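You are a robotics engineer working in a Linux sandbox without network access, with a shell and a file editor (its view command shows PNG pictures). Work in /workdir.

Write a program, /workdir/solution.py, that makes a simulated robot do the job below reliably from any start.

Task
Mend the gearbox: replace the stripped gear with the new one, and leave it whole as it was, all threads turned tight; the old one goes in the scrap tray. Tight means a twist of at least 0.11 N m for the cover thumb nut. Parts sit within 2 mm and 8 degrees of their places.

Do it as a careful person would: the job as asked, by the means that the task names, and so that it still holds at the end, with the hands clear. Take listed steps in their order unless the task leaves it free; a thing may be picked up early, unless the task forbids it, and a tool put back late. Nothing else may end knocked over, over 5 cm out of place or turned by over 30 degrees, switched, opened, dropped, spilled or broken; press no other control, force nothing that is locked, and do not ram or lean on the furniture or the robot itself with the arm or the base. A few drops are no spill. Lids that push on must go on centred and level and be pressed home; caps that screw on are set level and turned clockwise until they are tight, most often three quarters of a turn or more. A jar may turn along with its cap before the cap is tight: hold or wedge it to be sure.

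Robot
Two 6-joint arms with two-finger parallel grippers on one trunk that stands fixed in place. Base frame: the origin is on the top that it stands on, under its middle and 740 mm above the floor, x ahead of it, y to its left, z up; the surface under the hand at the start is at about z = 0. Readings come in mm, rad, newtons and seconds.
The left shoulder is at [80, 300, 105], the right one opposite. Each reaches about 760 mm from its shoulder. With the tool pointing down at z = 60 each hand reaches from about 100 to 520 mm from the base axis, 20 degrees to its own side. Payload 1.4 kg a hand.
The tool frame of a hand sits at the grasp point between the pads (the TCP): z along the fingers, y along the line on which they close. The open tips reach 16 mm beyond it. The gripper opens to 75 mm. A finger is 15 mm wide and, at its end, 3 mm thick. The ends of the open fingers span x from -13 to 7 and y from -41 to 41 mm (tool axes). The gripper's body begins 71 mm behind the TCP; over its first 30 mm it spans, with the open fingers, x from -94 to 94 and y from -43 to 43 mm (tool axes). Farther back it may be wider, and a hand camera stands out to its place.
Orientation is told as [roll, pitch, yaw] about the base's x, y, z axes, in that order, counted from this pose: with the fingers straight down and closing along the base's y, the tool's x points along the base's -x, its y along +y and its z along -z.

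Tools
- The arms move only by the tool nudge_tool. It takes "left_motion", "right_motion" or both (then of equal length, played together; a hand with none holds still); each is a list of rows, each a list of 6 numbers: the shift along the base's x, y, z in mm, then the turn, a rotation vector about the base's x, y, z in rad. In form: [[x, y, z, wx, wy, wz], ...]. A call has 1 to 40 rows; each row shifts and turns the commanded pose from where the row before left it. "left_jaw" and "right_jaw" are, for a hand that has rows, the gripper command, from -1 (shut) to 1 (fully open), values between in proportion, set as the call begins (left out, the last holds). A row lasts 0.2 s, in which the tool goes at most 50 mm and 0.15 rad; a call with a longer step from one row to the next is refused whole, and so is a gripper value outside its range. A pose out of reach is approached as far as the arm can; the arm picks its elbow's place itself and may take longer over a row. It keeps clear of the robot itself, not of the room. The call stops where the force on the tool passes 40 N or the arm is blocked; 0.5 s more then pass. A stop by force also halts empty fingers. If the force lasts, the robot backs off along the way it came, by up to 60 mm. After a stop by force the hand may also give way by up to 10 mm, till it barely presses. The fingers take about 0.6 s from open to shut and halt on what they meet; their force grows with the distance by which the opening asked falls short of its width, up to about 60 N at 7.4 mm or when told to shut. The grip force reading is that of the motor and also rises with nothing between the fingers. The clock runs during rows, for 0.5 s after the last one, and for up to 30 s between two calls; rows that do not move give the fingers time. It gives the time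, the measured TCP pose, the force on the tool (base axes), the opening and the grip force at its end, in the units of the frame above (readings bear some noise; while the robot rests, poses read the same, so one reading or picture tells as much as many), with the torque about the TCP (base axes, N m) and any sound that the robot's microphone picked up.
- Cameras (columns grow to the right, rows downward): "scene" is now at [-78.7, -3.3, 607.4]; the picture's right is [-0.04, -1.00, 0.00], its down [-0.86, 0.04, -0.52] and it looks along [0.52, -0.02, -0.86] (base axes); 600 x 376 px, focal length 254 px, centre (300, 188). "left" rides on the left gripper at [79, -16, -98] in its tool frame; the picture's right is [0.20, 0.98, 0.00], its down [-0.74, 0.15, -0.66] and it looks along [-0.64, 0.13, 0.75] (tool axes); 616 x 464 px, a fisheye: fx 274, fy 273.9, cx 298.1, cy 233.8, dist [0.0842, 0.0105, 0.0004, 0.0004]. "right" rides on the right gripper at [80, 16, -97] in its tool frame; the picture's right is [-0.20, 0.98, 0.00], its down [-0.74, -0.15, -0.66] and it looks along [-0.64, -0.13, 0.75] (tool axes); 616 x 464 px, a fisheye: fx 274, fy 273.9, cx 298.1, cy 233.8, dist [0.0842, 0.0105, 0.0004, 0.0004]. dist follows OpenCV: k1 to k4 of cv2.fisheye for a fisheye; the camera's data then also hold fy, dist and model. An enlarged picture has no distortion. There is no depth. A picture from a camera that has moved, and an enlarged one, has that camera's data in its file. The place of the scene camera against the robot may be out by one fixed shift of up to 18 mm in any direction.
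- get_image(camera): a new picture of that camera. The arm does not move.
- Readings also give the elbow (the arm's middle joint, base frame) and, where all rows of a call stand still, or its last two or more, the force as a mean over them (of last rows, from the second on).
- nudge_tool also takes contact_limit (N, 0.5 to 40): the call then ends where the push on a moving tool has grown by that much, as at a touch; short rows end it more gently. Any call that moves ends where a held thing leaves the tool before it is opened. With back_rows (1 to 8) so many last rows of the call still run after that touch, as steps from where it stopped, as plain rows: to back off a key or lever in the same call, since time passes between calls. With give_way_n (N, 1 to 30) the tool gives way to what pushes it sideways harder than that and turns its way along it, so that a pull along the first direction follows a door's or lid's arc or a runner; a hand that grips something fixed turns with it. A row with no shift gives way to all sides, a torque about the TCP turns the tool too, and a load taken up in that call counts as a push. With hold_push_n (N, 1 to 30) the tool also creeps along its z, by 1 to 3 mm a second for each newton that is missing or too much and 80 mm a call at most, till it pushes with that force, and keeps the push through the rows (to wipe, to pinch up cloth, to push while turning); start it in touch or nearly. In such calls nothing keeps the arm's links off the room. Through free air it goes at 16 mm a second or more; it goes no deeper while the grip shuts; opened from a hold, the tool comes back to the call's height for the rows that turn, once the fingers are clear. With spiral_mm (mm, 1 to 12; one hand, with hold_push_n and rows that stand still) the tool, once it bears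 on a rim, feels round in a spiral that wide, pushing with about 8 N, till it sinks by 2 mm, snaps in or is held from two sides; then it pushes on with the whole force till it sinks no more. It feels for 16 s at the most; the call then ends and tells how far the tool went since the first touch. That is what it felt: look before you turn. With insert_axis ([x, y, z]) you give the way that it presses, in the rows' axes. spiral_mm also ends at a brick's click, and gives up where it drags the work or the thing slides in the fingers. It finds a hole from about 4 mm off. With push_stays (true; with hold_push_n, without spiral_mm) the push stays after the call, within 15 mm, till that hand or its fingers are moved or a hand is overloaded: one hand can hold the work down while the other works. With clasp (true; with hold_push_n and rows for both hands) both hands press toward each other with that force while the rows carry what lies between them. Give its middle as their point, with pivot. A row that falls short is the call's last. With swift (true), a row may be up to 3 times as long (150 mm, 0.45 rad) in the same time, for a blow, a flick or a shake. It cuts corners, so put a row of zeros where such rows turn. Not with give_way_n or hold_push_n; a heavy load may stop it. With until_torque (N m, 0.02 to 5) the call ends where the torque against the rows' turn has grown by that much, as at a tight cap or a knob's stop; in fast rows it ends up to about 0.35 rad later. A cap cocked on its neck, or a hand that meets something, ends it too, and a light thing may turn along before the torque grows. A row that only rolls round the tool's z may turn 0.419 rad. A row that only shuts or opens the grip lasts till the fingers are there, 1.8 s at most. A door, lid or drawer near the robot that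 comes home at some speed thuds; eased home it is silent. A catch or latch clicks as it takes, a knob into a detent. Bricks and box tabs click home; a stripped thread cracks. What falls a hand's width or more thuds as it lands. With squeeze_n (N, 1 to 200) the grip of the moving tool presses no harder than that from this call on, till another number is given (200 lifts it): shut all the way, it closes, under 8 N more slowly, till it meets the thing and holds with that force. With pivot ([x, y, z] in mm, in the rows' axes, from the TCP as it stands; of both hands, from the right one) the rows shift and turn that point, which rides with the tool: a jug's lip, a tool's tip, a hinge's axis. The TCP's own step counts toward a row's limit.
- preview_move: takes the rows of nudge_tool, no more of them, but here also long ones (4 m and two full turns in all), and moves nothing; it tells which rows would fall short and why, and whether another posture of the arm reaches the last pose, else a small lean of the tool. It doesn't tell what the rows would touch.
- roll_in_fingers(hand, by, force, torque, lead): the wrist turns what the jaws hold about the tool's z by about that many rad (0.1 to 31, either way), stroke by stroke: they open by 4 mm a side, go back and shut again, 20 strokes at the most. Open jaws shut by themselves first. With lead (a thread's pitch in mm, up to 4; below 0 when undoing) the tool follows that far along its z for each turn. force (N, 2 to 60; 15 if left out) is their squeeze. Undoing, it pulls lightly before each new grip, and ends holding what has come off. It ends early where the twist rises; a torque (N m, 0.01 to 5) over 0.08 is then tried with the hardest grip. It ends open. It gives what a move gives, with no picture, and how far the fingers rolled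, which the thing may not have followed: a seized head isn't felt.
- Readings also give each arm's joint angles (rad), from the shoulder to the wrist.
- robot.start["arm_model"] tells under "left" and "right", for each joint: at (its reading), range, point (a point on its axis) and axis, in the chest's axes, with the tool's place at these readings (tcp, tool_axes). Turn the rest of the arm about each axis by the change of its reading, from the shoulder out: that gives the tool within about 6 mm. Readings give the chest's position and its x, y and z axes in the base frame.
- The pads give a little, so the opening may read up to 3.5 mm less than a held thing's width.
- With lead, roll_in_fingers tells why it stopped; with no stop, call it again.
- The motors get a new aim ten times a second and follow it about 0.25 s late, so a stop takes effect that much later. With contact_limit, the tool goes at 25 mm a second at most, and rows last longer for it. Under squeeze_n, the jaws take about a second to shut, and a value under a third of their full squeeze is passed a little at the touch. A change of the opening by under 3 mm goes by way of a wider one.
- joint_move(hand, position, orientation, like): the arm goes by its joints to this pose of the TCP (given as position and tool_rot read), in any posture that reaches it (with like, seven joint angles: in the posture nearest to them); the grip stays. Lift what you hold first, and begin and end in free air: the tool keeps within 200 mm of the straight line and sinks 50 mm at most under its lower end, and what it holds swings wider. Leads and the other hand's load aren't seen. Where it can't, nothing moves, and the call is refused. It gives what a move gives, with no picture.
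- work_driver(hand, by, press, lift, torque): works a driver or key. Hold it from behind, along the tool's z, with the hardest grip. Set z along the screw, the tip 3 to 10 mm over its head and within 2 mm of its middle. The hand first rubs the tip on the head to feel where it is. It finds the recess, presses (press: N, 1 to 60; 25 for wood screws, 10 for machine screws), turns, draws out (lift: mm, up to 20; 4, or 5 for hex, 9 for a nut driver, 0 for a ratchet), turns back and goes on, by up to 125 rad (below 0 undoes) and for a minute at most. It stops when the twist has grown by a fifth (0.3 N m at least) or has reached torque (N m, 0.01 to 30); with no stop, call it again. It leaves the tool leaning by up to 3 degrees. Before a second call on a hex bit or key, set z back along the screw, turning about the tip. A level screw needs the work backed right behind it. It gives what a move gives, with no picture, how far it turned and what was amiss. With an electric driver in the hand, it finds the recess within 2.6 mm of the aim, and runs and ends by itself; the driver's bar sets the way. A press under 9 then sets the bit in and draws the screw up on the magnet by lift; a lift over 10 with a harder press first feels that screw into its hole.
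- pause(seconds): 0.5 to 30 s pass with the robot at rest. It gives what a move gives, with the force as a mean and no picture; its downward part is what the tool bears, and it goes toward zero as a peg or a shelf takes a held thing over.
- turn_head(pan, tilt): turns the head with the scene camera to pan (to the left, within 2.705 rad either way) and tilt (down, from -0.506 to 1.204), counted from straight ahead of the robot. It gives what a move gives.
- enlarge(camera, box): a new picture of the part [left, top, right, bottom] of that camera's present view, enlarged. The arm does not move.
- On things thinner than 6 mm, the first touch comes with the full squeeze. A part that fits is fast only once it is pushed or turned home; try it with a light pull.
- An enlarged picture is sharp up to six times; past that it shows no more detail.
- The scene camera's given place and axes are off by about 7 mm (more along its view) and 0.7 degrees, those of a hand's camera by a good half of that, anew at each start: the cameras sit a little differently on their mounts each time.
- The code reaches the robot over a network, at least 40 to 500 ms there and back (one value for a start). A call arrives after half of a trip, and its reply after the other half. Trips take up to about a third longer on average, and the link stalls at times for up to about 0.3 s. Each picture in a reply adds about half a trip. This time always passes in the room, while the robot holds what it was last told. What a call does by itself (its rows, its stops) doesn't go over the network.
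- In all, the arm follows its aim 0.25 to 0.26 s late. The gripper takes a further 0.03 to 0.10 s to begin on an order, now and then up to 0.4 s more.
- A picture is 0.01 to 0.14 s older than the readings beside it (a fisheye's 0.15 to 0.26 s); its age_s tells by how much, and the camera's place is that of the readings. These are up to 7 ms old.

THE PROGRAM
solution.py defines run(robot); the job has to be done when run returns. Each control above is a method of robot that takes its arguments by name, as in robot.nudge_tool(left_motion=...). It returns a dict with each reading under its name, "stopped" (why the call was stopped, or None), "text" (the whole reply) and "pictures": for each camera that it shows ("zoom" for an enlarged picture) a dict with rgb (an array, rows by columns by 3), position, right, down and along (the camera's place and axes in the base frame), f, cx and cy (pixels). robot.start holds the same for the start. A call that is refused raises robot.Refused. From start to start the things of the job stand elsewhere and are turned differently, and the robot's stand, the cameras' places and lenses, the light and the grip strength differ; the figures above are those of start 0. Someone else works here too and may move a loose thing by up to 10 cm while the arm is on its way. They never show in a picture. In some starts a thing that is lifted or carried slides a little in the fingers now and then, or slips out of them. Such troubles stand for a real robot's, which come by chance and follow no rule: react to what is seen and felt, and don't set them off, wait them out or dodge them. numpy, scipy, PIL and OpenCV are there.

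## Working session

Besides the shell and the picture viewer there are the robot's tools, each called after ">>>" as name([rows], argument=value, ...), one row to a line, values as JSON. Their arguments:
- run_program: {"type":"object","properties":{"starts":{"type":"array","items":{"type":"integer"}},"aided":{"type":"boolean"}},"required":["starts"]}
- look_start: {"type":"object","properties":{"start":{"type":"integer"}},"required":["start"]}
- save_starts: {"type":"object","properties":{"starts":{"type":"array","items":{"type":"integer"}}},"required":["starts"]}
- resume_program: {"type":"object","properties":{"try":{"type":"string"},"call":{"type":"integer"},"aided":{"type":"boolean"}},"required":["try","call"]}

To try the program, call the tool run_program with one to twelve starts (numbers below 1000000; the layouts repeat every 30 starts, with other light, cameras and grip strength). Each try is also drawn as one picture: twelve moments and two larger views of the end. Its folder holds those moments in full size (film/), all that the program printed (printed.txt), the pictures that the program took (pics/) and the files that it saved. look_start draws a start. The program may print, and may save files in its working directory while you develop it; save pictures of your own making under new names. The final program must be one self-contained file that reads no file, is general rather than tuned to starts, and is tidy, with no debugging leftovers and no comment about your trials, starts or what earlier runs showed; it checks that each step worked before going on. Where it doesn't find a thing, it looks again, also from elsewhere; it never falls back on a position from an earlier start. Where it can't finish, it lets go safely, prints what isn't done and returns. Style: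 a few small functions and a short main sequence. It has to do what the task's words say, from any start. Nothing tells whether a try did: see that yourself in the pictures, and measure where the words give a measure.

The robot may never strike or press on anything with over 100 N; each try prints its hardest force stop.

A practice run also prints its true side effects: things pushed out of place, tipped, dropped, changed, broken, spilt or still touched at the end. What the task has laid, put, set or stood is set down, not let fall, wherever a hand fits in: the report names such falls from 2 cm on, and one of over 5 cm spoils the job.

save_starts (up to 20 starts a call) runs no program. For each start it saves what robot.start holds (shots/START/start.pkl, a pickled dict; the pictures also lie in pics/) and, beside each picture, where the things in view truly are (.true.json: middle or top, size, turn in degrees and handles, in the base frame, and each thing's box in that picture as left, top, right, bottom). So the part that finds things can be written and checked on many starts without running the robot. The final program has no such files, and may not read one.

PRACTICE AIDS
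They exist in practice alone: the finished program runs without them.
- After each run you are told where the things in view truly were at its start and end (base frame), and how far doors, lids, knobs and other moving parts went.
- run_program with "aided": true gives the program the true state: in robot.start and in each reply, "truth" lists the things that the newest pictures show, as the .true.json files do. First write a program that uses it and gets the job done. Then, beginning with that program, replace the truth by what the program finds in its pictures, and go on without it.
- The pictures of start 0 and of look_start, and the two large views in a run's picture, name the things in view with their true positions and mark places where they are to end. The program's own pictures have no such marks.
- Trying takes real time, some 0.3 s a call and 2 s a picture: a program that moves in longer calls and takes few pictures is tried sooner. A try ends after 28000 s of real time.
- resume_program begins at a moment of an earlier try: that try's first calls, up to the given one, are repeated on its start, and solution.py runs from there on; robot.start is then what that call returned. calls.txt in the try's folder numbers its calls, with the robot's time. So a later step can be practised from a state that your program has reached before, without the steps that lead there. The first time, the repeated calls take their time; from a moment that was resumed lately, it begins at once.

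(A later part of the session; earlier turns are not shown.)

```bash
cd /workdir; cat src/60_bench.py
```

```text
# ---------------------------------------------------------------- the work on the bench

CRUISE = 112.0                                  # the height of the fingertips on the way
LEANS = np.radians([-31, -20, -10, 0, 12, 24, 36])      # any farther, and the hand would touch the bench
STATIONS = [(0, 140), (0, -150), (-120, 20), (120, 0), (90, 220), (-110, 190), (-130, -170), (110, -190), (0, -270), (0, 290)]


class Bench:
    """The arm together with what it knows of the gearbox, the loose parts and the room around them."""

    def __init__(self, robot):
        self.arm, self.chart = Arm(robot, "right"), Chart()
        self.nuts, self.cover, self.output = [thumb_nut(stud) for stud in STUDS], gear_cover(), output_gear()
        self.old, self.new = middle_gear("stripped gear", "other", True), middle_gear("new gear", "brass", False)

    def loose_parts(self, but=None):
        parts = (*self.nuts, self.cover, self.output, self.old, self.new)
        return [part for part in parts if part.place is not None and part is not but]

    def heights(self, but=None):
        return self.chart.heights(self.cover.fitted, self.loose_parts(but))

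    def clearance(self, heights, T, opening):
        return self.chart.clearance(heights, carry(T, hand_points(opening)))

    def rise(self):
        """Go straight up to the height for travelling, slowly at first."""
        start = self.arm.tool
        height = max(CRUISE - carry(start, PAD)[2], 10)
        self.arm.move(*[shifted(start, h * Z) for h in (5, 12, 22, 36) if h < height], shifted(start, height * Z))

    def travel(self, target, **options):
        """Go up, across and down to the target, turning well away from the wall. Tells whether the tool got there."""
        arm = self.arm
        ups = [shifted(T, max(CRUISE - carry(T, PAD)[2], 0) * Z) for T in (arm.tool, target)]
        turning = length(step_between(*ups)[3:])
        if turning < 0.2 and length(carry(arm.tool, PAD)[:2] - carry(target, PAD)[:2]) < 8:
            ups = []
        elif turning > 0.5:
            ups[1:1] = [shifted(T, (arm.wall + 140 - T[1, 3]) * Y) for T in ups if T[1, 3] < arm.wall + 140]
        arm.move(*ups, shifted(target, 4 * Z), target, **options)
        if not arm.reply["stopped"]:
            arm.settle(target, 4, 2)
        return length(arm.tool[:3, 3] - target[:3, 3]) < 14

    def reach(self, target, **options):
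        if not self.travel(target, **options):
            raise Trouble("the arm did not get where it was sent")

    def blocks(self):
        return [corners(x, y, 0, z) for x, y, z in gearbox_blocks(self.cover.fitted)]

    def bodies(self, but=None):
        return [carry(part.place, part.body) for part in self.loose_parts(but)]

    def hidden(self, picture, *bodies):
        """The pixels that show the hand, what it holds and these bodies."""
        arm = self.arm
        mask = finger_mask(picture, inverse(arm.camera), arm.gap)
        if arm.load:
            mask |= picture.covered_by(inverse(arm.camera) @ arm.load.held, arm.load.body, grown=picture.focal[0] / 50)
        return mask | picture.covered_by(inverse(arm.eye), *bodies, grown=picture.focal[0] / 130)

    def all_but(self, part, picture, point):
        """The pixels that show something known other than the part, which is near this point."""
        return self.hidden(picture, *self.bodies(part), *(self.blocks() if point[2] < DECK else []))

    def in_sight(self, heights, point, T):
        """Whether the camera, with the tool at T, has a free view of what lies at a point of the bench."""
        way = np.linspace(point, (T @ self.arm.camera)[:3, 3], 30)[7:]
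        return self.chart.clearance(heights, np.vstack([circle(p, 12, DARK, 6)[:, :3] for p in way])) > 0

    # ------------------------------------------------------------ looking

    def find_gearbox(self):
        """Find the gearbox, and from then on work in its frame."""
        arm = self.arm
        arm.robot.nudge_tool(left_motion=[[-30, 15, 12, 0, 0, 0]] * 4)
        arm.move(shifted(arm.tool, 25 * Z), jaw=75)
        for station in [(290, -270), (290, -180), (210, -250), (350, -330), (220, -100), (250, -380)]:
            for attempt in range(3):
                arm.move(grasp((*station, 128)))
                picture = arm.picture(WIDE_VIEW)
                balance_white(picture)
                arm.calibrate(picture)
                T, share = find_gearbox(picture, arm.eye, self.hidden(picture))
                note('lock', station, round(share, 2), Picture.cast) #dbg
                if share < 0.3:
                    break
                found = arm.eye @ T
                station = found[:2, 3] - (0, 90)
                if attempt and share > 0.5 and arm.camera_fit:
                    arm.first_bench = pose(found[:3, 3] * (1, 1, 0), turn(yaw_of(found) * Z))
                    arm.sighted(inverse(arm.camera @ T))
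                    return self.look_round()
        raise Trouble("the gearbox was not found")

    def look_round(self):
        """Chart the bench around the gearbox."""
        self.survey()
        for yaw in (0.3, ALONG):
            self.travel(grasp(CRUISE * Z, yaw))
            self.look()
            self.survey()

    def look(self):
        """Correct the tool's pose by a picture of the gearbox under it."""
        arm = self.arm
        picture = arm.picture(WIDE_VIEW)
        hidden, best = self.hidden(picture), (None, 0.0)
        for reaches in [(10, 6, 4, 2.5, 2, 1.5), (24, 16, 10, 6, 4, 2.5, 2, 1.5)]:
            fit = fit_outline(picture, inverse(arm.eye), lambda eye: gearbox_outline(eye, self.cover.fitted),
                              np.repeat([0.3, 0.0015], 3) * reaches[0], reaches, hidden)
            best = max(best, fit, key=lambda f: f[1])
            if best[1] > 0.6:
                break
        before = arm.tool #dbg
        if best[1] > 0.4:
            arm.sighted(inverse(arm.camera @ best[0]))
        note('look', round(best[1], 2), deg(step_between(before, arm.tool))) #dbg
        return best[1] > 0.4

    def survey(self, picture=None):
        """Enter the present view in the chart."""
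        arm = self.arm
        picture = picture or arm.picture()
        known = picture.covered_by(inverse(arm.eye), *self.bodies(), grown=4)
        self.chart.enter(picture, arm.eye, self.hidden(picture, *self.blocks()), known)
        arm.wall = self.chart.edge()
        return picture

    def viewpoints(self, point):
        """Poses of the tool from which the camera sees a point of the bench at about 45 degrees."""
        point, heights = np.r_[point[:2], 0], self.heights()
        for lean, yaw in product(np.radians([0, 20]), np.radians([90, 45, 0, 135, -45, 180, -90])):
            T = grasp(point + turn(yaw * Z) @ (-125, 0, CRUISE), yaw, lean)
            blocked = behind_box(point[None], (T @ self.arm.camera)[:3, 3], np.array([-32, -62, 30]), np.array([32, 62, 100]))
            if not blocked[0] and self.clearance(heights, T, 75) > 10 and self.arm.margin(T, opening=75) > 0.01:
                yield T

    def views(self, point, *choice):
        """Go to a choice of the viewpoints of a point, and yield a picture from each."""
        for T in islice(self.viewpoints(point), *choice):
            if self.travel(T, jaw=None if self.arm.load else 75):
                yield self.survey()

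    def sweep(self, first):
        """Look at the bench around `first`, then all over it, and then once more from other sides."""
        points = ([] if first is None else [first]) + STATIONS
        for side in (0, 1):
            for point in points:
                yield from self.views(point, side, side + 1)

    def candidates(self, part, picture):
        """The points of the bench at which something of the part's colour and size shows."""
        eye, hidden, points = self.arm.eye, self.hidden(picture, *self.blocks()), []
        mask = colour_of(part, picture) & ~hidden
        for pixel, area in blobs(cv2.dilate(mask.astype(np.uint8), np.ones((3, 3))), 30):
            point = on_level(picture, eye, pixel, part.hull[:, 2].mean())
            size = np.sqrt(area / np.pi) * length(point - eye[:3, 3]) / picture.focal[0] / part.radius
            around = picture.pixel(carry(inverse(eye), circle(point, 1.5 * part.radius + 8, DARK)[:, :3]))
            on_mat = picture.sample(around, picture.coloured("mat") | picture.coloured("red") | hidden).mean() > 0.55
            taken = any(length(other.place[:2, 3] - point[:2]) < other.radius + 4 and other.colour == part.colour
                        for other in self.loose_parts(part) if other.round)
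            if 0.45 < size < 1.7 and on_mat and not taken and length(point - eye[:3, 3]) < 480:
                points.append(point * (1, 1, 0))
        return points

    def identify(self, part, point):
        """Fit the part, in every way that it can lie, to a close-up of a point. Returns its pose and the misfit."""
        picture = self.arm.close_up(point + 7 * Z, part.radius + 20)
        eye, hidden = self.arm.eye, self.all_but(part, picture, point)
        fits = [match(part, picture, eye, guess, (6, 6, 4, 0.05, 0.05, 0.3), hidden) for guess in stances(part, point)]
        place, misfit = min(fits, key=lambda fit: fit[1]) #dbg
        note('identify', part.name, place[:3, 3], np.degrees(tilt_of(place)).round(), round(misfit, 2), np.sort([f[1] for f in fits])[1:4], truth(self, part)) #dbg
        return min(fits, key=lambda fit: fit[1])

    def inspect(self, part, point):
        """See from the side whether the part lies near this point, and how."""
        for wide in self.views(point, 2):
            for found in [p for p in self.candidates(part, wide) if length((p - point)[:2]) < 30]:
                place, misfit = self.identify(part, found)
                if misfit < 0.45:
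                    part.place = place
                    self.survey(wide)
                    return True
        return False

    def on_cover(self, nut):
        """See whether a loose nut lies on the cover."""
        self.reach(grasp(CRUISE * Z), jaw=75)
        self.look()
        fits = [self.identify(nut, np.array([0, y, COVER_TOP])) for y in (-33, -11, 11, 33)]
        for place, misfit in sorted(fits, key=lambda fit: fit[1]):
            if misfit < 0.6 and all(length(carry(place, 7 * Z)[:2] - other.seat[:2]) > 10 for other in self.nuts if other.fitted):
                nut.place = place
                return True
        return False

    def search(self, part):
        """Search for a part, first near where it was. Tells whether it was found."""
        near = part.seen if part.place is None else part.place[:3, 3]
        part.place, part.seen, tried = None, near, []
        if part in self.nuts and self.cover.fitted and near is not None and near[2] > DECK and self.on_cover(part):
            return True
        if near is not None and self.inspect(part, near):
            return True
        for picture in self.sweep(near):
            points = [p for p in self.candidates(part, picture) if all(length(p - other) > 15 for other in tried)]
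            for misfit, point in sorted([(self.identify(part, p)[1], p) for p in points], key=lambda fit: fit[0]):
                if misfit < 1.0:
                    tried.append(point)
                    if self.inspect(part, point):
                        return True
        return False

    def find(self, part):
        if not self.search(part):
            raise Trouble(f"the {part.name} was not found")

    def sits(self, part):
        """Look whether the part is in its place on the gearbox."""
        arm = self.arm
        self.reach(grasp(part.seat * (1, 1, 0) + CRUISE * Z), jaw=75)
        self.look()
        picture = arm.close_up(part.seat + part.hull.mean(0), 25)
        note('SITS?', part.name, truth(self, part)) #dbg
        if part.colour == "brass":
            place, misfit = match(part, picture, arm.eye, pose(part.seat), (1, 1, 3, 0.02, 0.02, 0.1), self.hidden(picture))
            note('sits', place[:3, 3] - part.seat, misfit) #dbg
            return misfit < 0.7 and length((place[:3, 3] - part.seat) * (1, 1, 0.3)) < 3
        if not part.mark:
            return not self.search(part)
        shift, likeness = find_mark(picture, inverse(arm.eye) @ pose(part.seat), part.mark, 4)
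        note('sits', shift, likeness) #dbg
        return likeness > 0.6 and length(shift) < 2

    def gauge(self):
        """Measure where the part sits between the fingers."""
        arm, part = self.arm, self.arm.load
        picture = arm.close_up(carry(arm.tool @ part.held, part.hull.mean(0)), 22) if part.round else arm.picture(WIDE_VIEW)
        seen, hidden = inverse(arm.camera) @ part.held, finger_mask(picture, inverse(arm.camera), arm.gap)
        before = part.held #dbg
        if not part.round:
            seen, share = fit_outline(picture, seen, cover_outline, (3, 1, 3, 0.05, 0.01, 0.01), (10, 7, 4, 2.5, 1.5, 1.5), hidden)
            part.held = arm.camera @ seen if share > 0.6 else part.held
            likeness = share #dbg
        elif part.mark:
            shift, likeness = find_mark(picture, seen, part.mark, 6)
            part.held = part.held @ pose(shift * (likeness > 0.7))
        else:
            near = picture.covered_by(seen, part.hull, grown=picture.focal[0] / 30)
            mask = largest_patch(binary_opening(picture.coloured(part.colour) & near & ~hidden, np.ones((3, 3))))
            plain, slid, tipped = (fit_hull(picture, arm.camera, mask, part.held, part.hull, (3, 0.2, z, 0.005, tilt, 0.001), hidden)
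                                   for z, tilt in [(0.1, 0.02), (3, 0.02), (3, 0.3)])
            held, misfit = tipped if tipped[1] < slid[1] - 0.12 else plain
            part.held = held if misfit < 0.8 else part.held
            likeness = misfit #dbg
        note('gauge', part.held[:3, 3], 'by', deg(step_between(before, part.held)), round(likeness, 2), 'at', arm.carried, truth(self, part)) #dbg

    # ------------------------------------------------------------ picking up and setting down

    def grip_on(self, part, yaw, lean):
        """The tool's pose on a part that lies on the bench, the width there and the height of what is under the tips."""
        if tilt_of(part.place) < 0.4:
            return grasp(carry(part.place, (part.neck + 4) * Z), yaw, lean, PAD - 4 * Z), part.width, part.place[2, 3] + part.ledge
        floor = carry(part.place, part.body)[:, 2].min()
        return grasp(carry(part.place, part.waist[0] * Z), yaw, lean, PAD - 4.5 * Z), part.waist[1], floor

    def choose_grip(self, part):
        """The yaw and lean of the best grip: clear, within reach, and such that the part can be set down upright."""
        axis, heights, choices = part.place[:3, 2], self.heights(part), []
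        if not part.round:
            yaws = [yaw_of(part.place) + ALONG]
        elif length(axis[:2]) > 0.4:
            yaws = np.arctan2(axis[1], axis[0]) + np.array([0, np.pi])
        else:
            yaws = np.arange(24) * np.pi / 12
        for yaw, lean in product(yaws, LEANS):
            T, width, _ = self.grip_on(part, yaw, lean)
            askew = abs(righting_lean(inverse(T) @ part.place)) if tilt_of(part.place) > 0.4 else 0.2 * abs(lean)
            cramped = max(6 - self.clearance(heights, T, width + 11), 0)
            cramped += 2 * (not self.in_sight(heights, part.place[:3, 3], shifted(T, 35 * Z)))
            choices.append((20 * askew + cramped + (lean != 0) + 0.1 * abs(wrapped(yaw - ALONG)), yaw, lean, T))
        best, least = None, np.inf
        for cost, yaw, lean, T in sorted(choices, key=lambda choice: choice[0]):
            margin = self.arm.margin(T, shifted(T, 40 * Z), foot=80) if cost < least else 0
            if margin > 0.025 and cost + 15 * max(0.3 - margin, 0) < least and self.arm.misses_itself(T):
                best, least = (yaw, lean), cost + 15 * max(0.3 - margin, 0)
                info = margin, self.clearance(heights, T, width + 11) #dbg
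        if best is None:
            raise Trouble(f"the {part.name} is out of reach")
        note('grip', round(least, 1), np.degrees(best), np.array(info)) #dbg
        return best

    def close_on(self, part, place, width):
        """Shut the fingers on a part at this place."""
        arm = self.arm
        arm.jaws(0, 20 if part.round else 30, rest=2)
        note('closed', arm.gap, width) #dbg
        if abs(arm.gap - width) > 2.5:
            arm.jaws(width + 11)
            part.place, part.seen = None, place[:3, 3]
            raise Trouble(f"the fingers missed the {part.name}")
        held = inverse(arm.tool) @ place
        part.held, part.gap, part.place, arm.load = shifted(held, -held[1, 3] * Y), arm.gap, None, part

    def hover(self, part, yaw, lean):
        """Go over a part and correct its place by a close look. Tells whether it is there."""
        arm = self.arm
        T, width, _ = self.grip_on(part, yaw, lean)
        self.reach(shifted(T, (carry(part.place, part.body)[:, 2].max() + 24 - carry(T, PAD)[2]) * Z), jaw=max(width + 11, 45))
        picture = arm.close_up(carry(part.place, part.hull.mean(0)), part.radius + 15)
        hidden = self.all_but(part, picture, part.place[:3, 3])
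        place, misfit = match(part, picture, arm.eye, part.place, (5, 5, 1, 0.02, 0.02, 0.1), hidden)
        note('hover', part.name, place[:3, 3], 'by', deg(step_between(part.place, place)), round(misfit, 2), truth(self, part)) #dbg
        if misfit < 0.7:
            part.place = place if tilt_of(place) > 0.4 else pose(place[:3, 3], turn(yaw_of(place) * Z))
        return misfit < 0.7

    def pick(self, part):
        """Take a part from the bench, however it lies. The fingertips feel for its height."""
        arm = self.arm
        if part.place is None:
            self.find(part)
        for again in (True, True, False):
            yaw, lean = self.choose_grip(part)
            if self.hover(part, yaw, lean):
                break
            if not again:
                raise Trouble(f"the {part.name} was not where it had been seen")
            self.find(part)
        yaw = yaw if part.round else yaw_of(part.place) + ALONG
        eye, (T, width, floor) = arm.eye[:3, 3], self.grip_on(part, yaw, lean)
        touch = shifted(T, (floor - carry(T, hand_points(0))[:, 2].min()) * Z)
        arm.move(shifted(touch, (part.body[:, 2].max() + 8) * Z), jaw=width + 11)
        arm.settle(shifted(touch, (part.body[:, 2].max() + 5) * Z), 1.0, 2)
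        arm.move(shifted(touch, 3 * Z), pace=8)
        felt = arm.sink(shifted(touch, -14 * Z))
        higher = arm.tool[2, 3] - touch[2, 3]
        note('touch', felt, round(higher, 2), arm.force) #dbg
        if not felt or higher > 7:
            part.place, part.seen = None, part.place[:3, 3]
            raise Trouble(f"the fingertips did not find the bench beside the {part.name}")
        sight = part.place[:3, 3] - eye
        part.place = shifted(part.place, sight * higher / sight[2])
        T = self.grip_on(part, yaw, lean)[0]
        arm.move(shifted(T, max(arm.tool[2, 3] + 1 - T[2, 3], 0) * Z))
        if arm.tool[2, 3] > T[2, 3] + 4:
            arm.sink(shifted(T, Z))
        self.close_on(part, part.place, width)
        arm.move(shifted(arm.tool, 25 * Z), pace=8)

    def fetch(self, part):
        """Take a part so that it stands upright in the upright hand, setting it down in between if need be."""
        for _ in range(5):
            if self.arm.load is part and abs(righting_lean(part.held)) < 0.15:
                return
            if self.arm.load is part:
                self.park(part)
            self.pick(part)
        raise Trouble(f"the {part.name} could not be stood upright")

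    def release_at(self, part, point, yaw):
        """The tool's pose that sets the held part down over a point, as upright as the hand can."""
        T = grasp(point, yaw, np.clip(righting_lean(part.held), LEANS[0], LEANS[-1]), part.held[:3, 3])
        lowest = min(carry(T @ part.held, part.body)[:, 2].min(), carry(T, hand_points(0))[:, 2].min())
        return shifted(T, (point[2] - lowest) * Z)

    def park(self, part):
        """Set the held part down on a free, handy spot near the gearbox; one that will topple needs room for another grip."""
        arm, heights = self.arm, self.heights()
        room = self.chart.CELL * distance_transform_edt(heights == 0)
        spots = self.chart.cells[::2, ::2][room[::2, ::2] > part.radius + (26 if part.round else 16)]
        awkward = np.maximum(np.abs(length(arm.from_foot(spots)) - 325) - 100, 0) + np.maximum(arm.wall + 170 - spots[:, 1], 0)
        spots = spots[np.argsort(length(spots * (1, 0.8, 0) + (15, 10, 0)) + 0.7 * awkward)[:500]]
        topples = not LEANS[0] - 0.2 < righting_lean(part.held) < LEANS[-1] + 0.2
        for sides, yaw, spot in product([(0, np.pi), ()] if topples else [()], np.radians([90, 45, 0, -45, 135]), spots):
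            T = self.release_at(part, spot, yaw)
            if (self.clearance(heights, T, part.width + 11) > 8 and self.clearance(heights, T, 45) > 8
                    and all(self.in_sight(heights, spot, grasp(spot + 25 * Z, yaw + side, LEANS[-1])) for side in sides)
                    and arm.margin(T, shifted(T, 60 * Z), grasp(spot + 40 * Z)) > 0.15):
                return self.set_down(part, T)
        raise Trouble(f"there is no room for the {part.name}")

    def set_down(self, part, T):
        """Lower the held part until it stands, and let go."""
        arm = self.arm
        self.reach(shifted(T, 7 * Z))
        felt = arm.sink(shifted(T, -16 * Z), 2.5)
        note('set down', part.name, felt, (arm.tool @ part.held)[:3, 3], arm.force) #dbg
        place = arm.tool @ part.held
        stands = tilt_of(place) < 0.4 and abs(arm.tool[2, 3] - T[2, 3]) < 6
        part.place, part.seen = pose(place[:3, 3], turn(yaw_of(place) * Z)) if stands else None, place[:3, 3]
        self.let_go()

    def let_go(self):
        """Open the fingers a little and draw them straight up."""
        arm = self.arm
        arm.load = None
        arm.move(arm.tool, jaw=arm.gap + 11, rest=3, free=False)
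        self.rise()


def righting_lean(held):
    """The lean of the tool at which a part, held like this, stands upright."""
    return -np.arctan2(held[0, 2], -held[2, 2])
```

```bash
cd /workdir; cat src/70_steps.py src/80_main.py
```

```text
# ---------------------------------------------------------------- the steps of the job

STROKE = np.radians(200)
NUT_GRIP, NUT_OPENING = 7 * Z, 27.0
TIGHT = 0.24                                    # N m; the job asks for 0.11, and the readings are coarse


def over(part, height, yaw=ALONG):
    """The tool's pose that holds the part upright over its seat, with its underside at this height."""
    return grasp(part.seat * (1, 1, 0) + height * Z, yaw, righting_lean(part.held), part.held[:3, 3])


def grip_fitted(bench, part):
    """Take hold of a part that sits in the gearbox."""
    arm, T = bench.arm, grasp(part.seat + (part.neck + 0.7) * Z)
    bench.reach(shifted(T, (100 - carry(T, PAD)[2]) * Z), jaw=part.width + 13)
    bench.look()
    arm.move(shifted(T, 10 * Z), pace=10)
    if not bench.look():
        raise Trouble("the gearbox was lost from sight")
    arm.move(shifted(T, 2 * Z), T, pace=4)
    arm.settle(T, 0.8)
    bench.close_on(part, pose(part.seat), part.width)


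def lift_off(bench, part):
    """Draw a gear or the cover straight up off its pin or studs."""
    grip_fitted(bench, part)
    arm, start = bench.arm, bench.arm.tool
    arm.move(*[shifted(start, h * Z) for h in np.linspace(0, STUD_TOP + 5 - part.seat[2], 6)[1:]], pace=4, free=False)
    if arm.carried[2] < part.seat[2] + 15:
        raise Trouble(f"the {part.name} does not come off")
    part.fitted = False


def stroke_ends(arm, nut):
    """The yaws between which the wrist turns a nut, counterclockwise."""
    way = nut.seat - carry(inverse(arm.bench), arm.points[0])
    return np.arctan2(way[1], way[0]) + np.array([-0.5, 0.5]) * STROKE


def arc(point, start, end, along=PAD):
    """Poses of the tool that turn it about the vertical through a point."""
    return [grasp(point, yaw, along=along) for yaw in np.linspace(start, end, 7)[1:]]


def strokes(bench, nut, sense):
    """Set the open fingers round a nut for stroke after stroke, counterclockwise if `sense` is 1. Yields its yaws."""
    arm, point = bench.arm, nut.seat + NUT_GRIP
    start, end = stroke_ends(arm, nut)[::sense]
    middle = (start + end) / 2
    bench.reach(grasp(point + 16 * Z, end), jaw=NUT_OPENING)
    for yaws in [(end, middle), (middle, start)]:
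        bench.look()
        arm.move(*arc(point + 16 * Z, *yaws)[1::2], swift=True)
    bench.look()
    arm.move(grasp(point, start))
    for stroke in range(1, 31):
        arm.settle(grasp(point, start), 1.0, 2)
        yield start, end
        yaw = middle + wrapped(yaw_of(arm.tool) - middle)
        arm.move(grasp(point, yaw), *arc(point, yaw, start), jaw=NUT_OPENING, first=2, swift=True)
        if stroke % 3 == 0:
            bench.look()


def wind(arm, nut, start, end, **options):
    """Grip a nut on its stud and turn it."""
    arm.move(*arc(nut.seat + NUT_GRIP, start, end), jaw=0, squeeze=45, first=5, swift=True, free=False, **options)
    state(arm, 'turned') #dbg
    if abs(arm.gap - nut.width) > 2.5:
        nut.seen = nut.seat
        raise Trouble("the fingers missed the thumb nut")


def comes_up(arm):
    """Pull lightly, and tell whether the tool rises."""
    before = arm.tool
    arm.move(shifted(before, 4 * Z), shifted(before, 11 * Z), pace=4, free=False)
    note('pull', (arm.tool - before)[:3, 3], arm.force) #dbg
    return arm.tool[2, 3] - before[2, 3] > 4.5


def unscrew(bench, nut):
    """Undo a nut until a light pull lifts it."""
    arm = bench.arm
    for start, end in strokes(bench, nut, 1):
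        wind(arm, nut, start, end)
        held = inverse(arm.tool) @ pose(nut.seat + 4.3 * Z)
        if comes_up(arm):
            nut.held, nut.gap, nut.fitted, arm.load = pose(PAD * X + held[2, 3] * Z, DOWN), arm.gap, False, nut
            return
    raise Trouble("the thumb nut does not come off")


def tighten(arm, nut, start, idle):
    """Turn a nut on in small steps. Tells whether it came tight; `idle` is the twist that the wrist reads anyway."""
    arm.jaws(0, 200, rest=2)
    twists = [0.0]
    for angle in np.radians(np.arange(5, 100, 5)):
        arm.move(grasp(nut.seat + NUT_GRIP, start - angle), free=False)
        twists.append(arm.torque[2] - idle)
        note('twist', np.degrees(angle).round(), round(twists[-1], 2), np.degrees(arm.lead[5]).round(2), arm.gap) #dbg
        if min(twists[-2:]) > TIGHT or twists[-1] > 1.5 * TIGHT:
            return abs(arm.gap - nut.width) < 2.5
        if len(twists) > 7 and max(twists[-4:]) < TIGHT / 3:
            break
    return False


def screw_down(bench, nut, loose):
    """Run a started nut down its stud until it seems snug, and tighten it. It runs freely for `loose` strokes at least."""
    arm, twists, snug = bench.arm, [0.08], not loose
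    for count, (start, end) in enumerate(strokes(bench, nut, -1)):
        idle = np.percentile(twists, 40)
        if snug and tighten(arm, nut, start, idle):
            return bench.let_go()
        if not snug:
            wind(arm, nut, start, end, until_torque=0.4 if count < loose else 0.15)
            twists += [] if arm.reply["stopped"] else [arm.torque[2]]
        snug = not snug and (bool(arm.reply["stopped"]) or twists[-1] > idle + 0.09 or count > 14)
    raise Trouble("the thumb nut does not come tight")


def over_tray(bench, gear, middle):
    """The tool's pose that sets the held gear down in the tray, in its middle if that can be reached."""
    heights, body = bench.heights(), hand_points(25)[hand_points(25)[:, 2] < -40]
    for aside in (0, 14):
        choices = [bench.release_at(gear, middle + (0, aside, 4), yaw) for yaw in np.radians([90, 45, 0, 135, -45, -90])]
        choices = [T for T in choices if bench.arm.margin(T, shifted(T, 50 * Z), opening=25) > 0.02]
        if choices:
            return max(choices, key=lambda T: min(bench.chart.clearance(heights, carry(T, body)), 15))
    raise Trouble("the scrap tray is out of reach")


def scrap(bench, gear):
    """Set the held gear down in the middle of the tray."""
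    views = bench.sweep(None)
    for _ in range(30):
        middle = bench.chart.tray()
        if middle is None:
            next(views, None)
            continue
        T = over_tray(bench, gear, middle)
        bench.reach(shifted(T, 50 * Z))
        bench.survey()
        note('tray', middle, bench.chart.tray(), truth(bench, 'scrap tray')) #dbg
        if bench.chart.tray() is not None and length(bench.chart.tray() - middle) < 10:
            bench.set_down(gear, shifted(T, bench.chart.tray() - middle))
            bench.survey()
            note('tray', bench.chart.tray(), truth(bench, 'scrap tray'), truth(bench, gear)) #dbg
            if bench.chart.tray() is None or length((bench.chart.tray() - gear.seen)[:2]) < 32:
                return
            raise Trouble("the stripped gear is not in the tray")
    raise Trouble("the scrap tray was not found")


def centre(bench, part, aim, yaw):
    """Bring the held part to a point by what the camera sees, the cover also in line with the gearbox."""
    arm = bench.arm
    for attempt in range(4):
        miss, askew = aim - arm.carried, 0 if part.round else -yaw_of(arm.tool @ part.held)
        if attempt == 3 or attempt and length([*miss * (1, 1, 0.3), 40 * askew]) < 0.6:
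            return
        if length(miss) > 5:
            arm.move(over(part, aim[2] + 1, yaw), free=False)
        else:
            arm.creep(part.held[:3, 3], miss, askew)
        bench.look()


def thread_takes(bench, nut):
    """Turn the nut, pressed onto its stud, by one stroke. Tells whether it then holds against a light pull."""
    arm, (first, last) = bench.arm, stroke_ends(bench.arm, nut)
    point = nut.seat * (1, 1, 0) + (arm.carried[2] - 4) * Z
    arm.move(*arc(point, last, first, nut.held[:3, 3]), jaw=0, squeeze=35, free=False)
    if not comes_up(arm):
        return True
    arm.move(*arc(point + 18 * Z, first, last, nut.held[:3, 3]), swift=True)
    bench.look()
    bench.gauge()
    return False


def dab(bench, part, yaw, spread):
    """Dab the held part onto its pin or stud, each time where the hole most likely is. Tells whether it went on."""
    arm, top = bench.arm, part.seat * (1, 1, 0) + part.entry * Z
    spots = 0.2 * part.play * np.dstack(np.meshgrid(*[np.arange(-15, 16)] * 2, [0]))
    odds, heights = np.exp(-0.5 * (length(spots / (0.8, 1, 1)) / (spread * part.play)) ** 2), []
    for _ in range(int(6 * spread)):
        centre(bench, part, top + spots.reshape(-1, 3)[gaussian_filter(odds, 2).argmax()] + 2 * Z, yaw)
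        note('aim', spots.reshape(-1, 3)[gaussian_filter(odds, 2).argmax()], 'at', arm.carried - top, np.degrees(yaw_of(arm.tool @ part.held)).round(2)) #dbg
        arm.dip(arm.carried[2] - part.entry + 7)
        note('dip', arm.carried - top, arm.force) #dbg
        if arm.carried[2] < part.entry - 2.5 and part not in bench.nuts:
            return True
        bench.look()
        note('landed', arm.carried - top, np.degrees(yaw_of(arm.tool @ part.held)).round(2), truth(bench, part)) #dbg
        odds *= 1 - 0.7 * np.exp(-2 * (length(spots - (arm.carried - top) * (1, 1, 0)) / part.play) ** 2)
        heights.append(arm.carried[2])
        if part not in bench.nuts:
            arm.dip(-2.5)
        elif thread_takes(bench, part):
            return True
    part.held = shifted(part.held, np.clip(np.median(heights) - part.entry, -3, 3) * Z)
    return False


def find_hole(bench, part, yaw=ALONG):
    """Get the held part started on its pin or stud."""
    bench.reach(over(part, STUD_TOP + 12, yaw))
    bench.look()
    bench.gauge()
    for spread in (0.6, 0.8, 1.2, 1.6):
        bench.arm.move(over(part, part.entry + 11, yaw), pace=6)
        bench.look()
        bench.gauge()
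        bench.arm.move(over(part, part.entry + 3, yaw))
        bench.look()
        if dab(bench, part, yaw, spread):
            return
    raise Trouble(f"the {part.name} does not find its place")


def seat(bench, part):
    """Put a gear or the cover onto its seat; where it catches, twist it a little."""
    arm = bench.arm
    find_hole(bench, part)
    for twist_by in (0, 0.15, -0.15, 0.3, -0.3, 0):
        arm.move(over(part, part.seat[2] - 4, ALONG + twist_by * part.round), pace=3, free=False, rest=2)
        bench.look()
        note('seat', part.name, arm.carried - part.seat, arm.force, truth(bench, part)) #dbg
        if arm.carried[2] < part.seat[2] + 2.5:
            part.fitted = True
            return bench.let_go()
    raise Trouble(f"the {part.name} does not go down")


def remove(bench, part):
    """Take a part off the gearbox and lay it on the bench."""
    if part.fitted:
        (unscrew if part in bench.nuts else lift_off)(bench, part)
    if bench.arm.load:
        bench.park(part)
    if part.place is None:
        bench.find(part)


def discard(bench, gear):
    """Take the stripped gear off and put it in the scrap tray."""
    if gear.fitted:
        lift_off(bench, gear)
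    if not bench.arm.load:
        bench.fetch(gear)
    scrap(bench, gear)


def fit(bench, part):
    """Fetch a gear or the cover and put it in its place."""
    if not part.fitted:
        bench.fetch(part)
        seat(bench, part)


def fasten(bench, nut):
    """Fetch a nut, start it on its stud and screw it tight."""
    loose = 0 if nut.fitted else 8
    if not nut.fitted:
        bench.fetch(nut)
        find_hole(bench, nut, stroke_ends(bench.arm, nut)[1])
        nut.fitted = True
        bench.let_go()
    screw_down(bench, nut, loose)


def recover(bench, part):
    """After a trouble: get the hand clear and empty, and see whether the part is in its place."""
    arm = bench.arm
    if arm.load and not arm.holds:
        part.seen, part.place, arm.load = arm.carried, None, None
    if arm.load:
        bench.rise()
        bench.survey()
        part.fitted = False
        return bench.park(part)
    bench.let_go()
    if part.place is None:
        part.fitted = bench.sits(part)


def persist(bench, step, part):
    """Do a step, and take it up again after each trouble."""
    trouble = None
    for _ in range(6):
        try:
            if trouble:
                recover(bench, part)
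            return step(bench, part)
        except (Trouble, bench.arm.robot.Refused) as error:
            trouble = error
            note('TROUBLE', step.__name__, error, truth(bench, part)) #dbg
    raise Trouble(trouble)


def withdraw(bench):
    """Let go, if need be after laying down what is held, and take the hand clear."""
    arm = bench.arm
    try:
        if arm.load:
            recover(bench, arm.load)
    except (Trouble, arm.robot.Refused) as trouble:
        print(f"Could not lay the part down: {trouble}")
    arm.load = None
    bench.travel(shifted(inverse(arm.bench) @ arm.home, 30 * Z))


def run(robot):
    bench = Bench(robot)
    steps = [(remove, part) for part in (*bench.nuts, bench.cover, bench.output)] + [(discard, bench.old)]
    steps += [(fit, part) for part in (bench.new, bench.output, bench.cover)] + [(fasten, nut) for nut in bench.nuts]
    try:
        bench.find_gearbox()
        while steps:
            persist(bench, *steps[0])
            checkpoint(bench, f'{steps[0][0].__name__} {steps[0][1].name}') #dbg
            steps.pop(0)
        print("The gearbox is mended.")
    except (Trouble, robot.Refused) as trouble:
        print(f"Stopped: {trouble}. Not done:", ", ".join(f"{step.__name__} the {part.name}" for step, part in steps))
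        note('FAILED', trouble) #dbg
    withdraw(bench)
```

```bash
cd /workdir; cat tools/devrun.py; echo ------; cat tools/exp_main.py; echo ------; cat tools/exp_drop.py; echo -----; cat tools/ed.py tools/sum.py tools/tk.py tools/dev.py; echo ----; cat /tmp/v.py /tmp/h3.py; ls runs | tail -20
```

```text
# development wrapper: records replies, pictures and checkpoints
import pickle as _pickle, time as _time, traceback as _tb
np.set_printoptions(precision=2,suppress=True,linewidth=200)
_NOTES=open('notes.txt','w')
_CALLS=[0]
_SPY=[None]
def note(*a):
    print(f'[{_CALLS[0]}]',*a,file=_NOTES,flush=True)
class Spy:
    def __init__(s,robot): s._r=robot;s.start=robot.start;s.Refused=robot.Refused;s.truth=robot.start.get('truth');s.G=None;s.last=robot.start;s.seen();_SPY[0]=s
    def seen(s):
        for t in s.truth or []:
            if t['name']=='gear cover' and s.G is None: s.G=np.array(t['centre'])*[1,1,0]
    def __getattr__(s,name):
        def call(**kw):
            r=getattr(s._r,name)(**kw);_CALLS[0]+=1
            if r.get('truth') is not None: s.truth=r['truth'];s.seen()
            std=('stopped','text','time_s','truth','pictures','chest position','chest axes','head pan, tilt','arm_model')
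            ex={k:v for k,v in r.items() if k not in std and not k.startswith(('left_','right_')) and 'joints allow' not in k}
            ex.pop('stops so far',0)
            if name=='nudge_tool' and (ex or r['stopped']): note('   !!',str(r['stopped'])[:90],{k:str(v)[:90] for k,v in ex.items() if 'stopped' not in k})
            s.last=r
            return r
        return call
_NAMES={'thumb nut':'cover thumb nut','cover':'gear cover','output gear':'steel output gear'}
def truth(b,part):
    s=_SPY[0];n=part if isinstance(part,str) else _NAMES.get(part.name,part.name)
    if s.G is None: return ''
    return 'TRUE '+' '.join(f"{(np.array(t['centre'])-s.G).astype(int)}t{t['tilt']}" for t in s.truth or [] if t['name']==n and 'centre' in t and 'tilt' in t)
def deg(e): return np.r_[e[:3],np.degrees(e[3:])]
def state(a,tag=''):
    T=a.tool;note(tag,'t',a.reply['time_s'],'p',T[:3,3],'rpy',np.degrees(Rotation.from_matrix(T[:3,:3]@DOWN).as_euler('xyz')).round(1),'F',a.force,'T',a.torque,'gap',a.gap)
_SHOTS=open('shots.pkl','wb')
_picture=Arm.picture
def _logged_picture(a,*args,**kw):
    p=_picture(a,*args,**kw);d=dict(list(_SPY[0].last['pictures'].values())[-1]);d['rgb']=cv2.imencode('.png',np.asarray(d['rgb'],np.uint8))[1]
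    _pickle.dump(dict(call=_CALLS[0],data=d,hand=a.hand,tool=a.tool,camera=a.camera,gap=a.gap,q=a.q,bench=a.bench,truth=_SPY[0].truth,G=_SPY[0].G,cast=Picture.cast,load=a.load and (a.load.name,a.load.held)),_SHOTS);_SHOTS.flush()
    return p
Arm.picture=_logged_picture
def _parts(b): return [*b.nuts,b.cover,b.output,b.old,b.new]
def checkpoint(b,tag=''):
    import zlib
    a=b.arm;d={k:v for k,v in a.__dict__.items() if k not in('robot','lens','load','reply')}
    P=[{k:getattr(p,k) for k in('fitted','place','held','gap','seen')} for p in _parts(b)]
    load=_parts(b).index(a.load) if a.load else None
    open(f'cp{_CALLS[0]}.pkl','wb').write(zlib.compress(_pickle.dumps((_CALLS[0],d,P,load,b.chart.__dict__,Picture.cast,_SPY[0].G))));note('CHECKPOINT',tag,'t',a.reply['time_s'],'real',_time.strftime('%H:%M:%S'))
def blank(robot):
    b=Bench.__new__(Bench);init=Arm.__init__;Arm.__init__=lambda s,r,h:None;b.__init__(robot);Arm.__init__=init
    a=b.arm;a.robot=robot;a.hand='right';a.load=None;return b
def _lens(robot):
    return Picture(dict(rgb=np.zeros((464,616,3)),right=X,down=Y,along=Z,position=0*X,f=274.,fy=273.9,cx=298.1,cy=233.8,dist=np.array([0.0842,0.0105,0.0004,0.0004]),model='fisheye'))
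def restore(robot,blob):
    import base64,zlib
    n,d,P,load,chart,Picture.cast,_SPY[0].G=_pickle.loads(zlib.decompress(base64.b64decode(blob)));_CALLS[0]=n
    b=blank(robot);a=b.arm;a.__dict__.update(d);b.chart.__dict__.update(chart);a.lens=_lens(robot)
    for p,v in zip(_parts(b),P): p.__dict__.update(v)
    a.load=None if load is None else _parts(b)[load];a.take(robot.start)
    return b
_TAKES=open('takes.pkl','wb')
_command=Arm.command
def _logged_command(a,*args,**kw):
    try: return _command(a,*args,**kw)
    finally: _pickle.dump(dict(call=_CALLS[0],t=a.reply['time_s'],q=a.q,lead=a.lead,F=a.force,T=a.torque,J=a.chain(a.q)[1],tool=a.tool,gap=a.gap,stopped=a.reply['stopped'],goal=args[0][-1],wanted=args[1][-1],stick=a.stick,free=kw.get('free',True)),_TAKES);_TAKES.flush()
Arm.command=_logged_command
def guarded(f):
    def run(robot):
        try: f(Spy(robot))
        except Exception: note(_tb.format_exc()[-900:])
        note('END t',_SPY[0].last.get('time_s'),'real',_time.strftime('%H:%M:%S'))
    return run
------
run=guarded(run)
------
# practice only: the wrapper itself opens the fingers mid-carry, to exercise the recovery
_travel=Bench.travel
_RNG=[None];_DROPS=[]
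def _dropping(b,target,**kw):
    a=b.arm
    if _RNG[0] is None: _RNG[0]=np.random.default_rng(int(abs(a.camera[:3,3].sum()*1e4)+a.reply['time_s']*10))
    r=_RNG[0]
    if a.load and len(_DROPS)<3 and a.load not in _DROPS and length((a.tool-target)[:2,3])>40 and r.random()<0.33:
        _DROPS.append(a.load);f=r.uniform(0,1)
        ups=[shifted(T,max(CRUISE-carry(T,PAD)[2],0)*Z) for T in(a.tool,target)]
        a.move(ups[0],stepped(ups[0],f*step_between(*ups)))
        note('DROP',a.load.name,round(f,2),a.carried)
        a.jaws(a.gap+10);a.jaws(0)
    return _travel(b,target,**kw)
Bench.travel=_dropping
run=guarded(run)
-----
def sub(f,a,b):
    s=open(f).read();assert s.count(a)==1,(f,a,s.count(a));open(f,'w').write(s.replace(a,b))
def cut(f,a,z,b=''):
    s=open(f).read();i=s.index(a);j=s.index(z,i+1) if z else len(s);open(f,'w').write(s[:i]+b+s[j:])
g,v,m,a,si,b,st,ma=['/workdir/src/'+n for n in('10_geometry.py','20_vision.py','30_models.py','40_arm.py','50_sight.py','60_bench.py','70_steps.py','80_main.py')]
import sys,glob,re
import numpy as np
for d in sorted(glob.glob(f'/workdir/runs/{sys.argv[1]}_start*'),key=lambda s:int(s.split('start')[-1])):
    L=open(d+'/notes.txt').read().split('\n');seg=[];c=dict(aim=0,turned=0,twist=0,stop=0);tw=[]
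    for l in L:
        w=l.split()
        if len(w)<2: continue
        if w[1] in c: c[w[1]]+=1
        if w[1]=='twist': last=w[2:4]
        if w[1]=='!!': c['stop']+=1
        if w[1]=='CHECKPOINT':
            if w[2]=='fit': seg.append(f"{w[3]}:{c['aim']}")
            if w[2]=='fasten': seg.append(f"nut:{c['aim']}d/{c['turned']}s/{c['stop']}x/{c['twist']}t={last[1]}")
            if w[2]=='remove' and w[3]=='thumb': seg.append(f"off:{c['turned']}")
            c={k:0 for k in c}
    print(d.split('/')[-1],' '.join(seg))
    for l in L:
        if 'TROUBLE' in l or 'DROP' in l or 'FAILED' in l or 'Traceback' in l or ('!!' in l and 'torque' not in l and 'twist' not in l): print('     ',l[:170])
import sys;sys.path.insert(0,'/workdir/tools')
from dev import *
run,lo,hi=sys.argv[1],int(sys.argv[2]),int(sys.argv[3]);rows=[]
for t in takes(run):
    if lo<=t['call']<=hi: rows.append((t['call'],0,f"[{t['call']}] p {t['tool'][:3,3].round(1)} tilt {np.degrees(np.arccos(-t['tool'][2,2])).round(1)} miss {np.degrees(t['goal']-t['q']).round(1)} lead {np.degrees(t['wanted']).round(1)} F {t['F'].round(0)}"))
for l in open(glob.glob(f'/workdir/runs/{run}*/notes.txt')[0]):
    if l[0]=='[' and l[1].isdigit():
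        c=int(l[1:l.index(']')])
        if lo<=c<=hi: rows.append((c,1,'      '+l.rstrip()[:150]))
for r in sorted(rows,key=lambda r:r[:2]): print(r[2])
import glob, json, pickle, os, sys
import numpy as np, cv2
np.set_printoptions(precision=2,suppress=True,linewidth=220)
def load_src(g, upto='99'):
    for f in sorted(glob.glob('/workdir/src/*.py')):
        if os.path.basename(f)[:2]<=upto: exec(compile(open(f).read(),f,'exec'),g)
def loadpic(png):
    d=json.load(open(png[:-4]+'.json'));d['rgb']=cv2.imread(png)[...,::-1].copy();return d
def draw(pic,uvs,scale=2,crop=None):
    im=cv2.resize(pic.rgb[...,::-1].astype(np.uint8),None,fx=scale,fy=scale,interpolation=cv2.INTER_CUBIC)
    cols=[(0,0,255),(255,0,255),(0,255,255),(255,255,0),(0,255,0)]
    for k,uv in enumerate(uvs):
        for p in (np.asarray(uv).reshape(-1,2)+.5)*scale-.5:
            if np.all(np.abs(p)<1e4): cv2.circle(im,(int(p[0]*16),int(p[1]*16)),16,cols[k%5],-1,cv2.LINE_AA,4)
    if crop is not None: im=im[int(crop[1]*scale):int(crop[3]*scale),int(crop[0]*scale):int(crop[2]*scale)]
    return im
def grid(ims,cols,out='/workdir/view/a.png'):
    h=max(i.shape[0] for i in ims);w=max(i.shape[1] for i in ims);rows=(len(ims)+cols-1)//cols
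    m=np.zeros((h*rows,w*min(cols,len(ims)),3),np.uint8)
    for k,i in enumerate(ims): m[k//cols*h:k//cols*h+i.shape[0],k%cols*w:k%cols*w+i.shape[1]]=i
    cv2.imwrite(out,m)
def label(im,t):
    im=np.ascontiguousarray(im);cv2.putText(im,t,(4,16),0,.5,(0,0,255),1,cv2.LINE_AA);return im
def plot(series,w=280,h=220,title='',lines=False):
    im=np.full((h,w,3),255,np.uint8)
    xs=np.concatenate([np.ravel(s[0]) for s in series]);ys=np.concatenate([np.ravel(s[1]) for s in series])
    x0,x1,y0,y1=xs.min(),xs.max()+1e-9,ys.min(),ys.max()+1e-9
    f=lambda x,y:(int(10+(x-x0)/(x1-x0)*(w-20)),int(h-20-(y-y0)/(y1-y0)*(h-45)))
    if y0<0<y1: cv2.line(im,f(x0,0),f(x1,0),(200,200,200))
    if x0<0<x1: cv2.line(im,f(0,y0),f(0,y1),(200,200,200))
    for s,c in zip(series,[(0,0,220),(220,0,0),(0,150,0),(0,0,0),(200,0,200),(0,180,220)]):
        P=[f(x,y) for x,y in zip(*s)]
        for p in P: cv2.circle(im,p,2,c,-1)
        if lines:
            for p,q in zip(P,P[1:]): cv2.line(im,p,q,c)
    cv2.putText(im,f'{title} y[{y0:.2f},{y1:.2f}]',(3,14),0,.42,(0,0,0));cv2.putText(im,f'x[{x0:.2f},{x1:.2f}]',(3,h-4),0,.42,(0,0,0))
    return im
def shots(run):
    out=[];f=open(glob.glob(f'/workdir/runs/{run}*/shots.pkl')[0],'rb')
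    while True:
        try: s=pickle.load(f)
        except Exception: break
        s['data']['rgb']=cv2.imdecode(s['data']['rgb'],1);out.append(s)
    return out
def takes(run):
    out=[];f=open(glob.glob(f'/workdir/runs/{run}*/takes.pkl')[0],'rb')
    while True:
        try: out.append(pickle.load(f))
        except Exception: break
    return out
----
import sys;sys.path.insert(0,'/workdir/tools')
from dev import *
ims=[];C={}
for a in sys.argv[2:]:
    run,c=a.split(':');run='038_start'+run if '_' not in run else run
    if run not in C: C[run]={s['call']:s for s in shots(run)}
    s=C[run][min(C[run],key=lambda k:abs(k-int(c)))];im=s['data']['rgb'][...,::-1];k=380/max(im.shape[:2])
    ims.append(label(cv2.resize(im,None,fx=k,fy=k,interpolation=cv2.INTER_AREA),f"{run[4:]} {s['call']}"))
grid(ims,int(sys.argv[1]))
import sys;sys.path.insert(0,'/workdir/tools')
from dev import *
def note(*a):pass
load_src(globals())
def mk(name,full):
    p=gear_cover() if name=='cover' else output_gear()
    if full: p.hull=corners(*COVER_HALF,0,33.5) if name=='cover' else rings((13.45,0),(13.45,6),(6.5,17),(4,27.3))
    return p
ims=[]
for f in sorted(glob.glob('runs/03[4578]_start*/shots.pkl')):
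    d=f[:-10]
    if d[-2:] in('43','48') and '038' in d: continue
    L=open(d+'/notes.txt').read().split('\n');num=lambda l:int(l.split()[0][1:-1])
    S={s['call']:s for s in shots(d[5:]+'/../'+d[5:])};n=0
    for l in L:
        if ' hover cover' in l or ' hover output' in l or (' identify cover' in l and 't180' in l):
            name='cover' if 'cover' in l else 'out';s=S[num(l)];p=Picture(s['data']);Picture.cast=s['cast'];eye=s['tool']@s['camera'];hidden=finger_mask(p,inverse(s['camera']),s['gap'])
            t=[t for t in s['truth'] if t['name']==('gear cover' if name=='cover' else 'steel output gear')]
            if not t: continue
            t=t[0];pt=(np.array(t['centre'])-s['G'])*[1,1,0]
            if length(on_level(p,eye,p.size/2,15)[:2]-pt[:2])>30: continue
            if 't180' in l:
                n+=1
                if n>3: continue
            hidden|=p.covered_by(inverse(eye),*[corners(x,y,0,z) for x,y,z in gearbox_blocks(False)],grown=p.focal[0]/130);r=[]
            for full in(0,1):
                part=mk(name,full)
                if 't180' in l: part.mark=None
                mark=part.mark;part.mark=None;part.rests=(0,)
                T,m=min([match(part,p,eye,g,(5,5,1,.02,.02,.2),hidden) for g in stances(part,pt)],key=lambda f:f[1])
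                r+=[m,*(T[:3,3]-pt)]
            print(d[5:],num(l),name,t['tilt'],np.array(r),flush=True)
            if name=='cover' and (len(ims)<4 or 't180' in l):
                mask=binary_opening(colour_of(part,p)&~hidden,np.ones((3,3)));cont=np.vstack(cv2.findContours(mask.astype(np.uint8),cv2.RETR_LIST,cv2.CHAIN_APPROX_NONE)[0])[:,0]
                im=draw(p,[cont[::3],p.pixel(carry(inverse(eye)@T,part.hull))],1);ims.append(label(cv2.resize(im,(380,380),interpolation=cv2.INTER_AREA),d[5:]))
grid(ims[:12],4)
035_start59
036_start37
037_start31
037_start34
037_start37
037_start38
037_start40
037_start44
037_start46
037_start47
037_start53
037_start56
037_start57
037_start58
038_start30
038_start32
038_start35
038_start43
038_start45
038_start48
```

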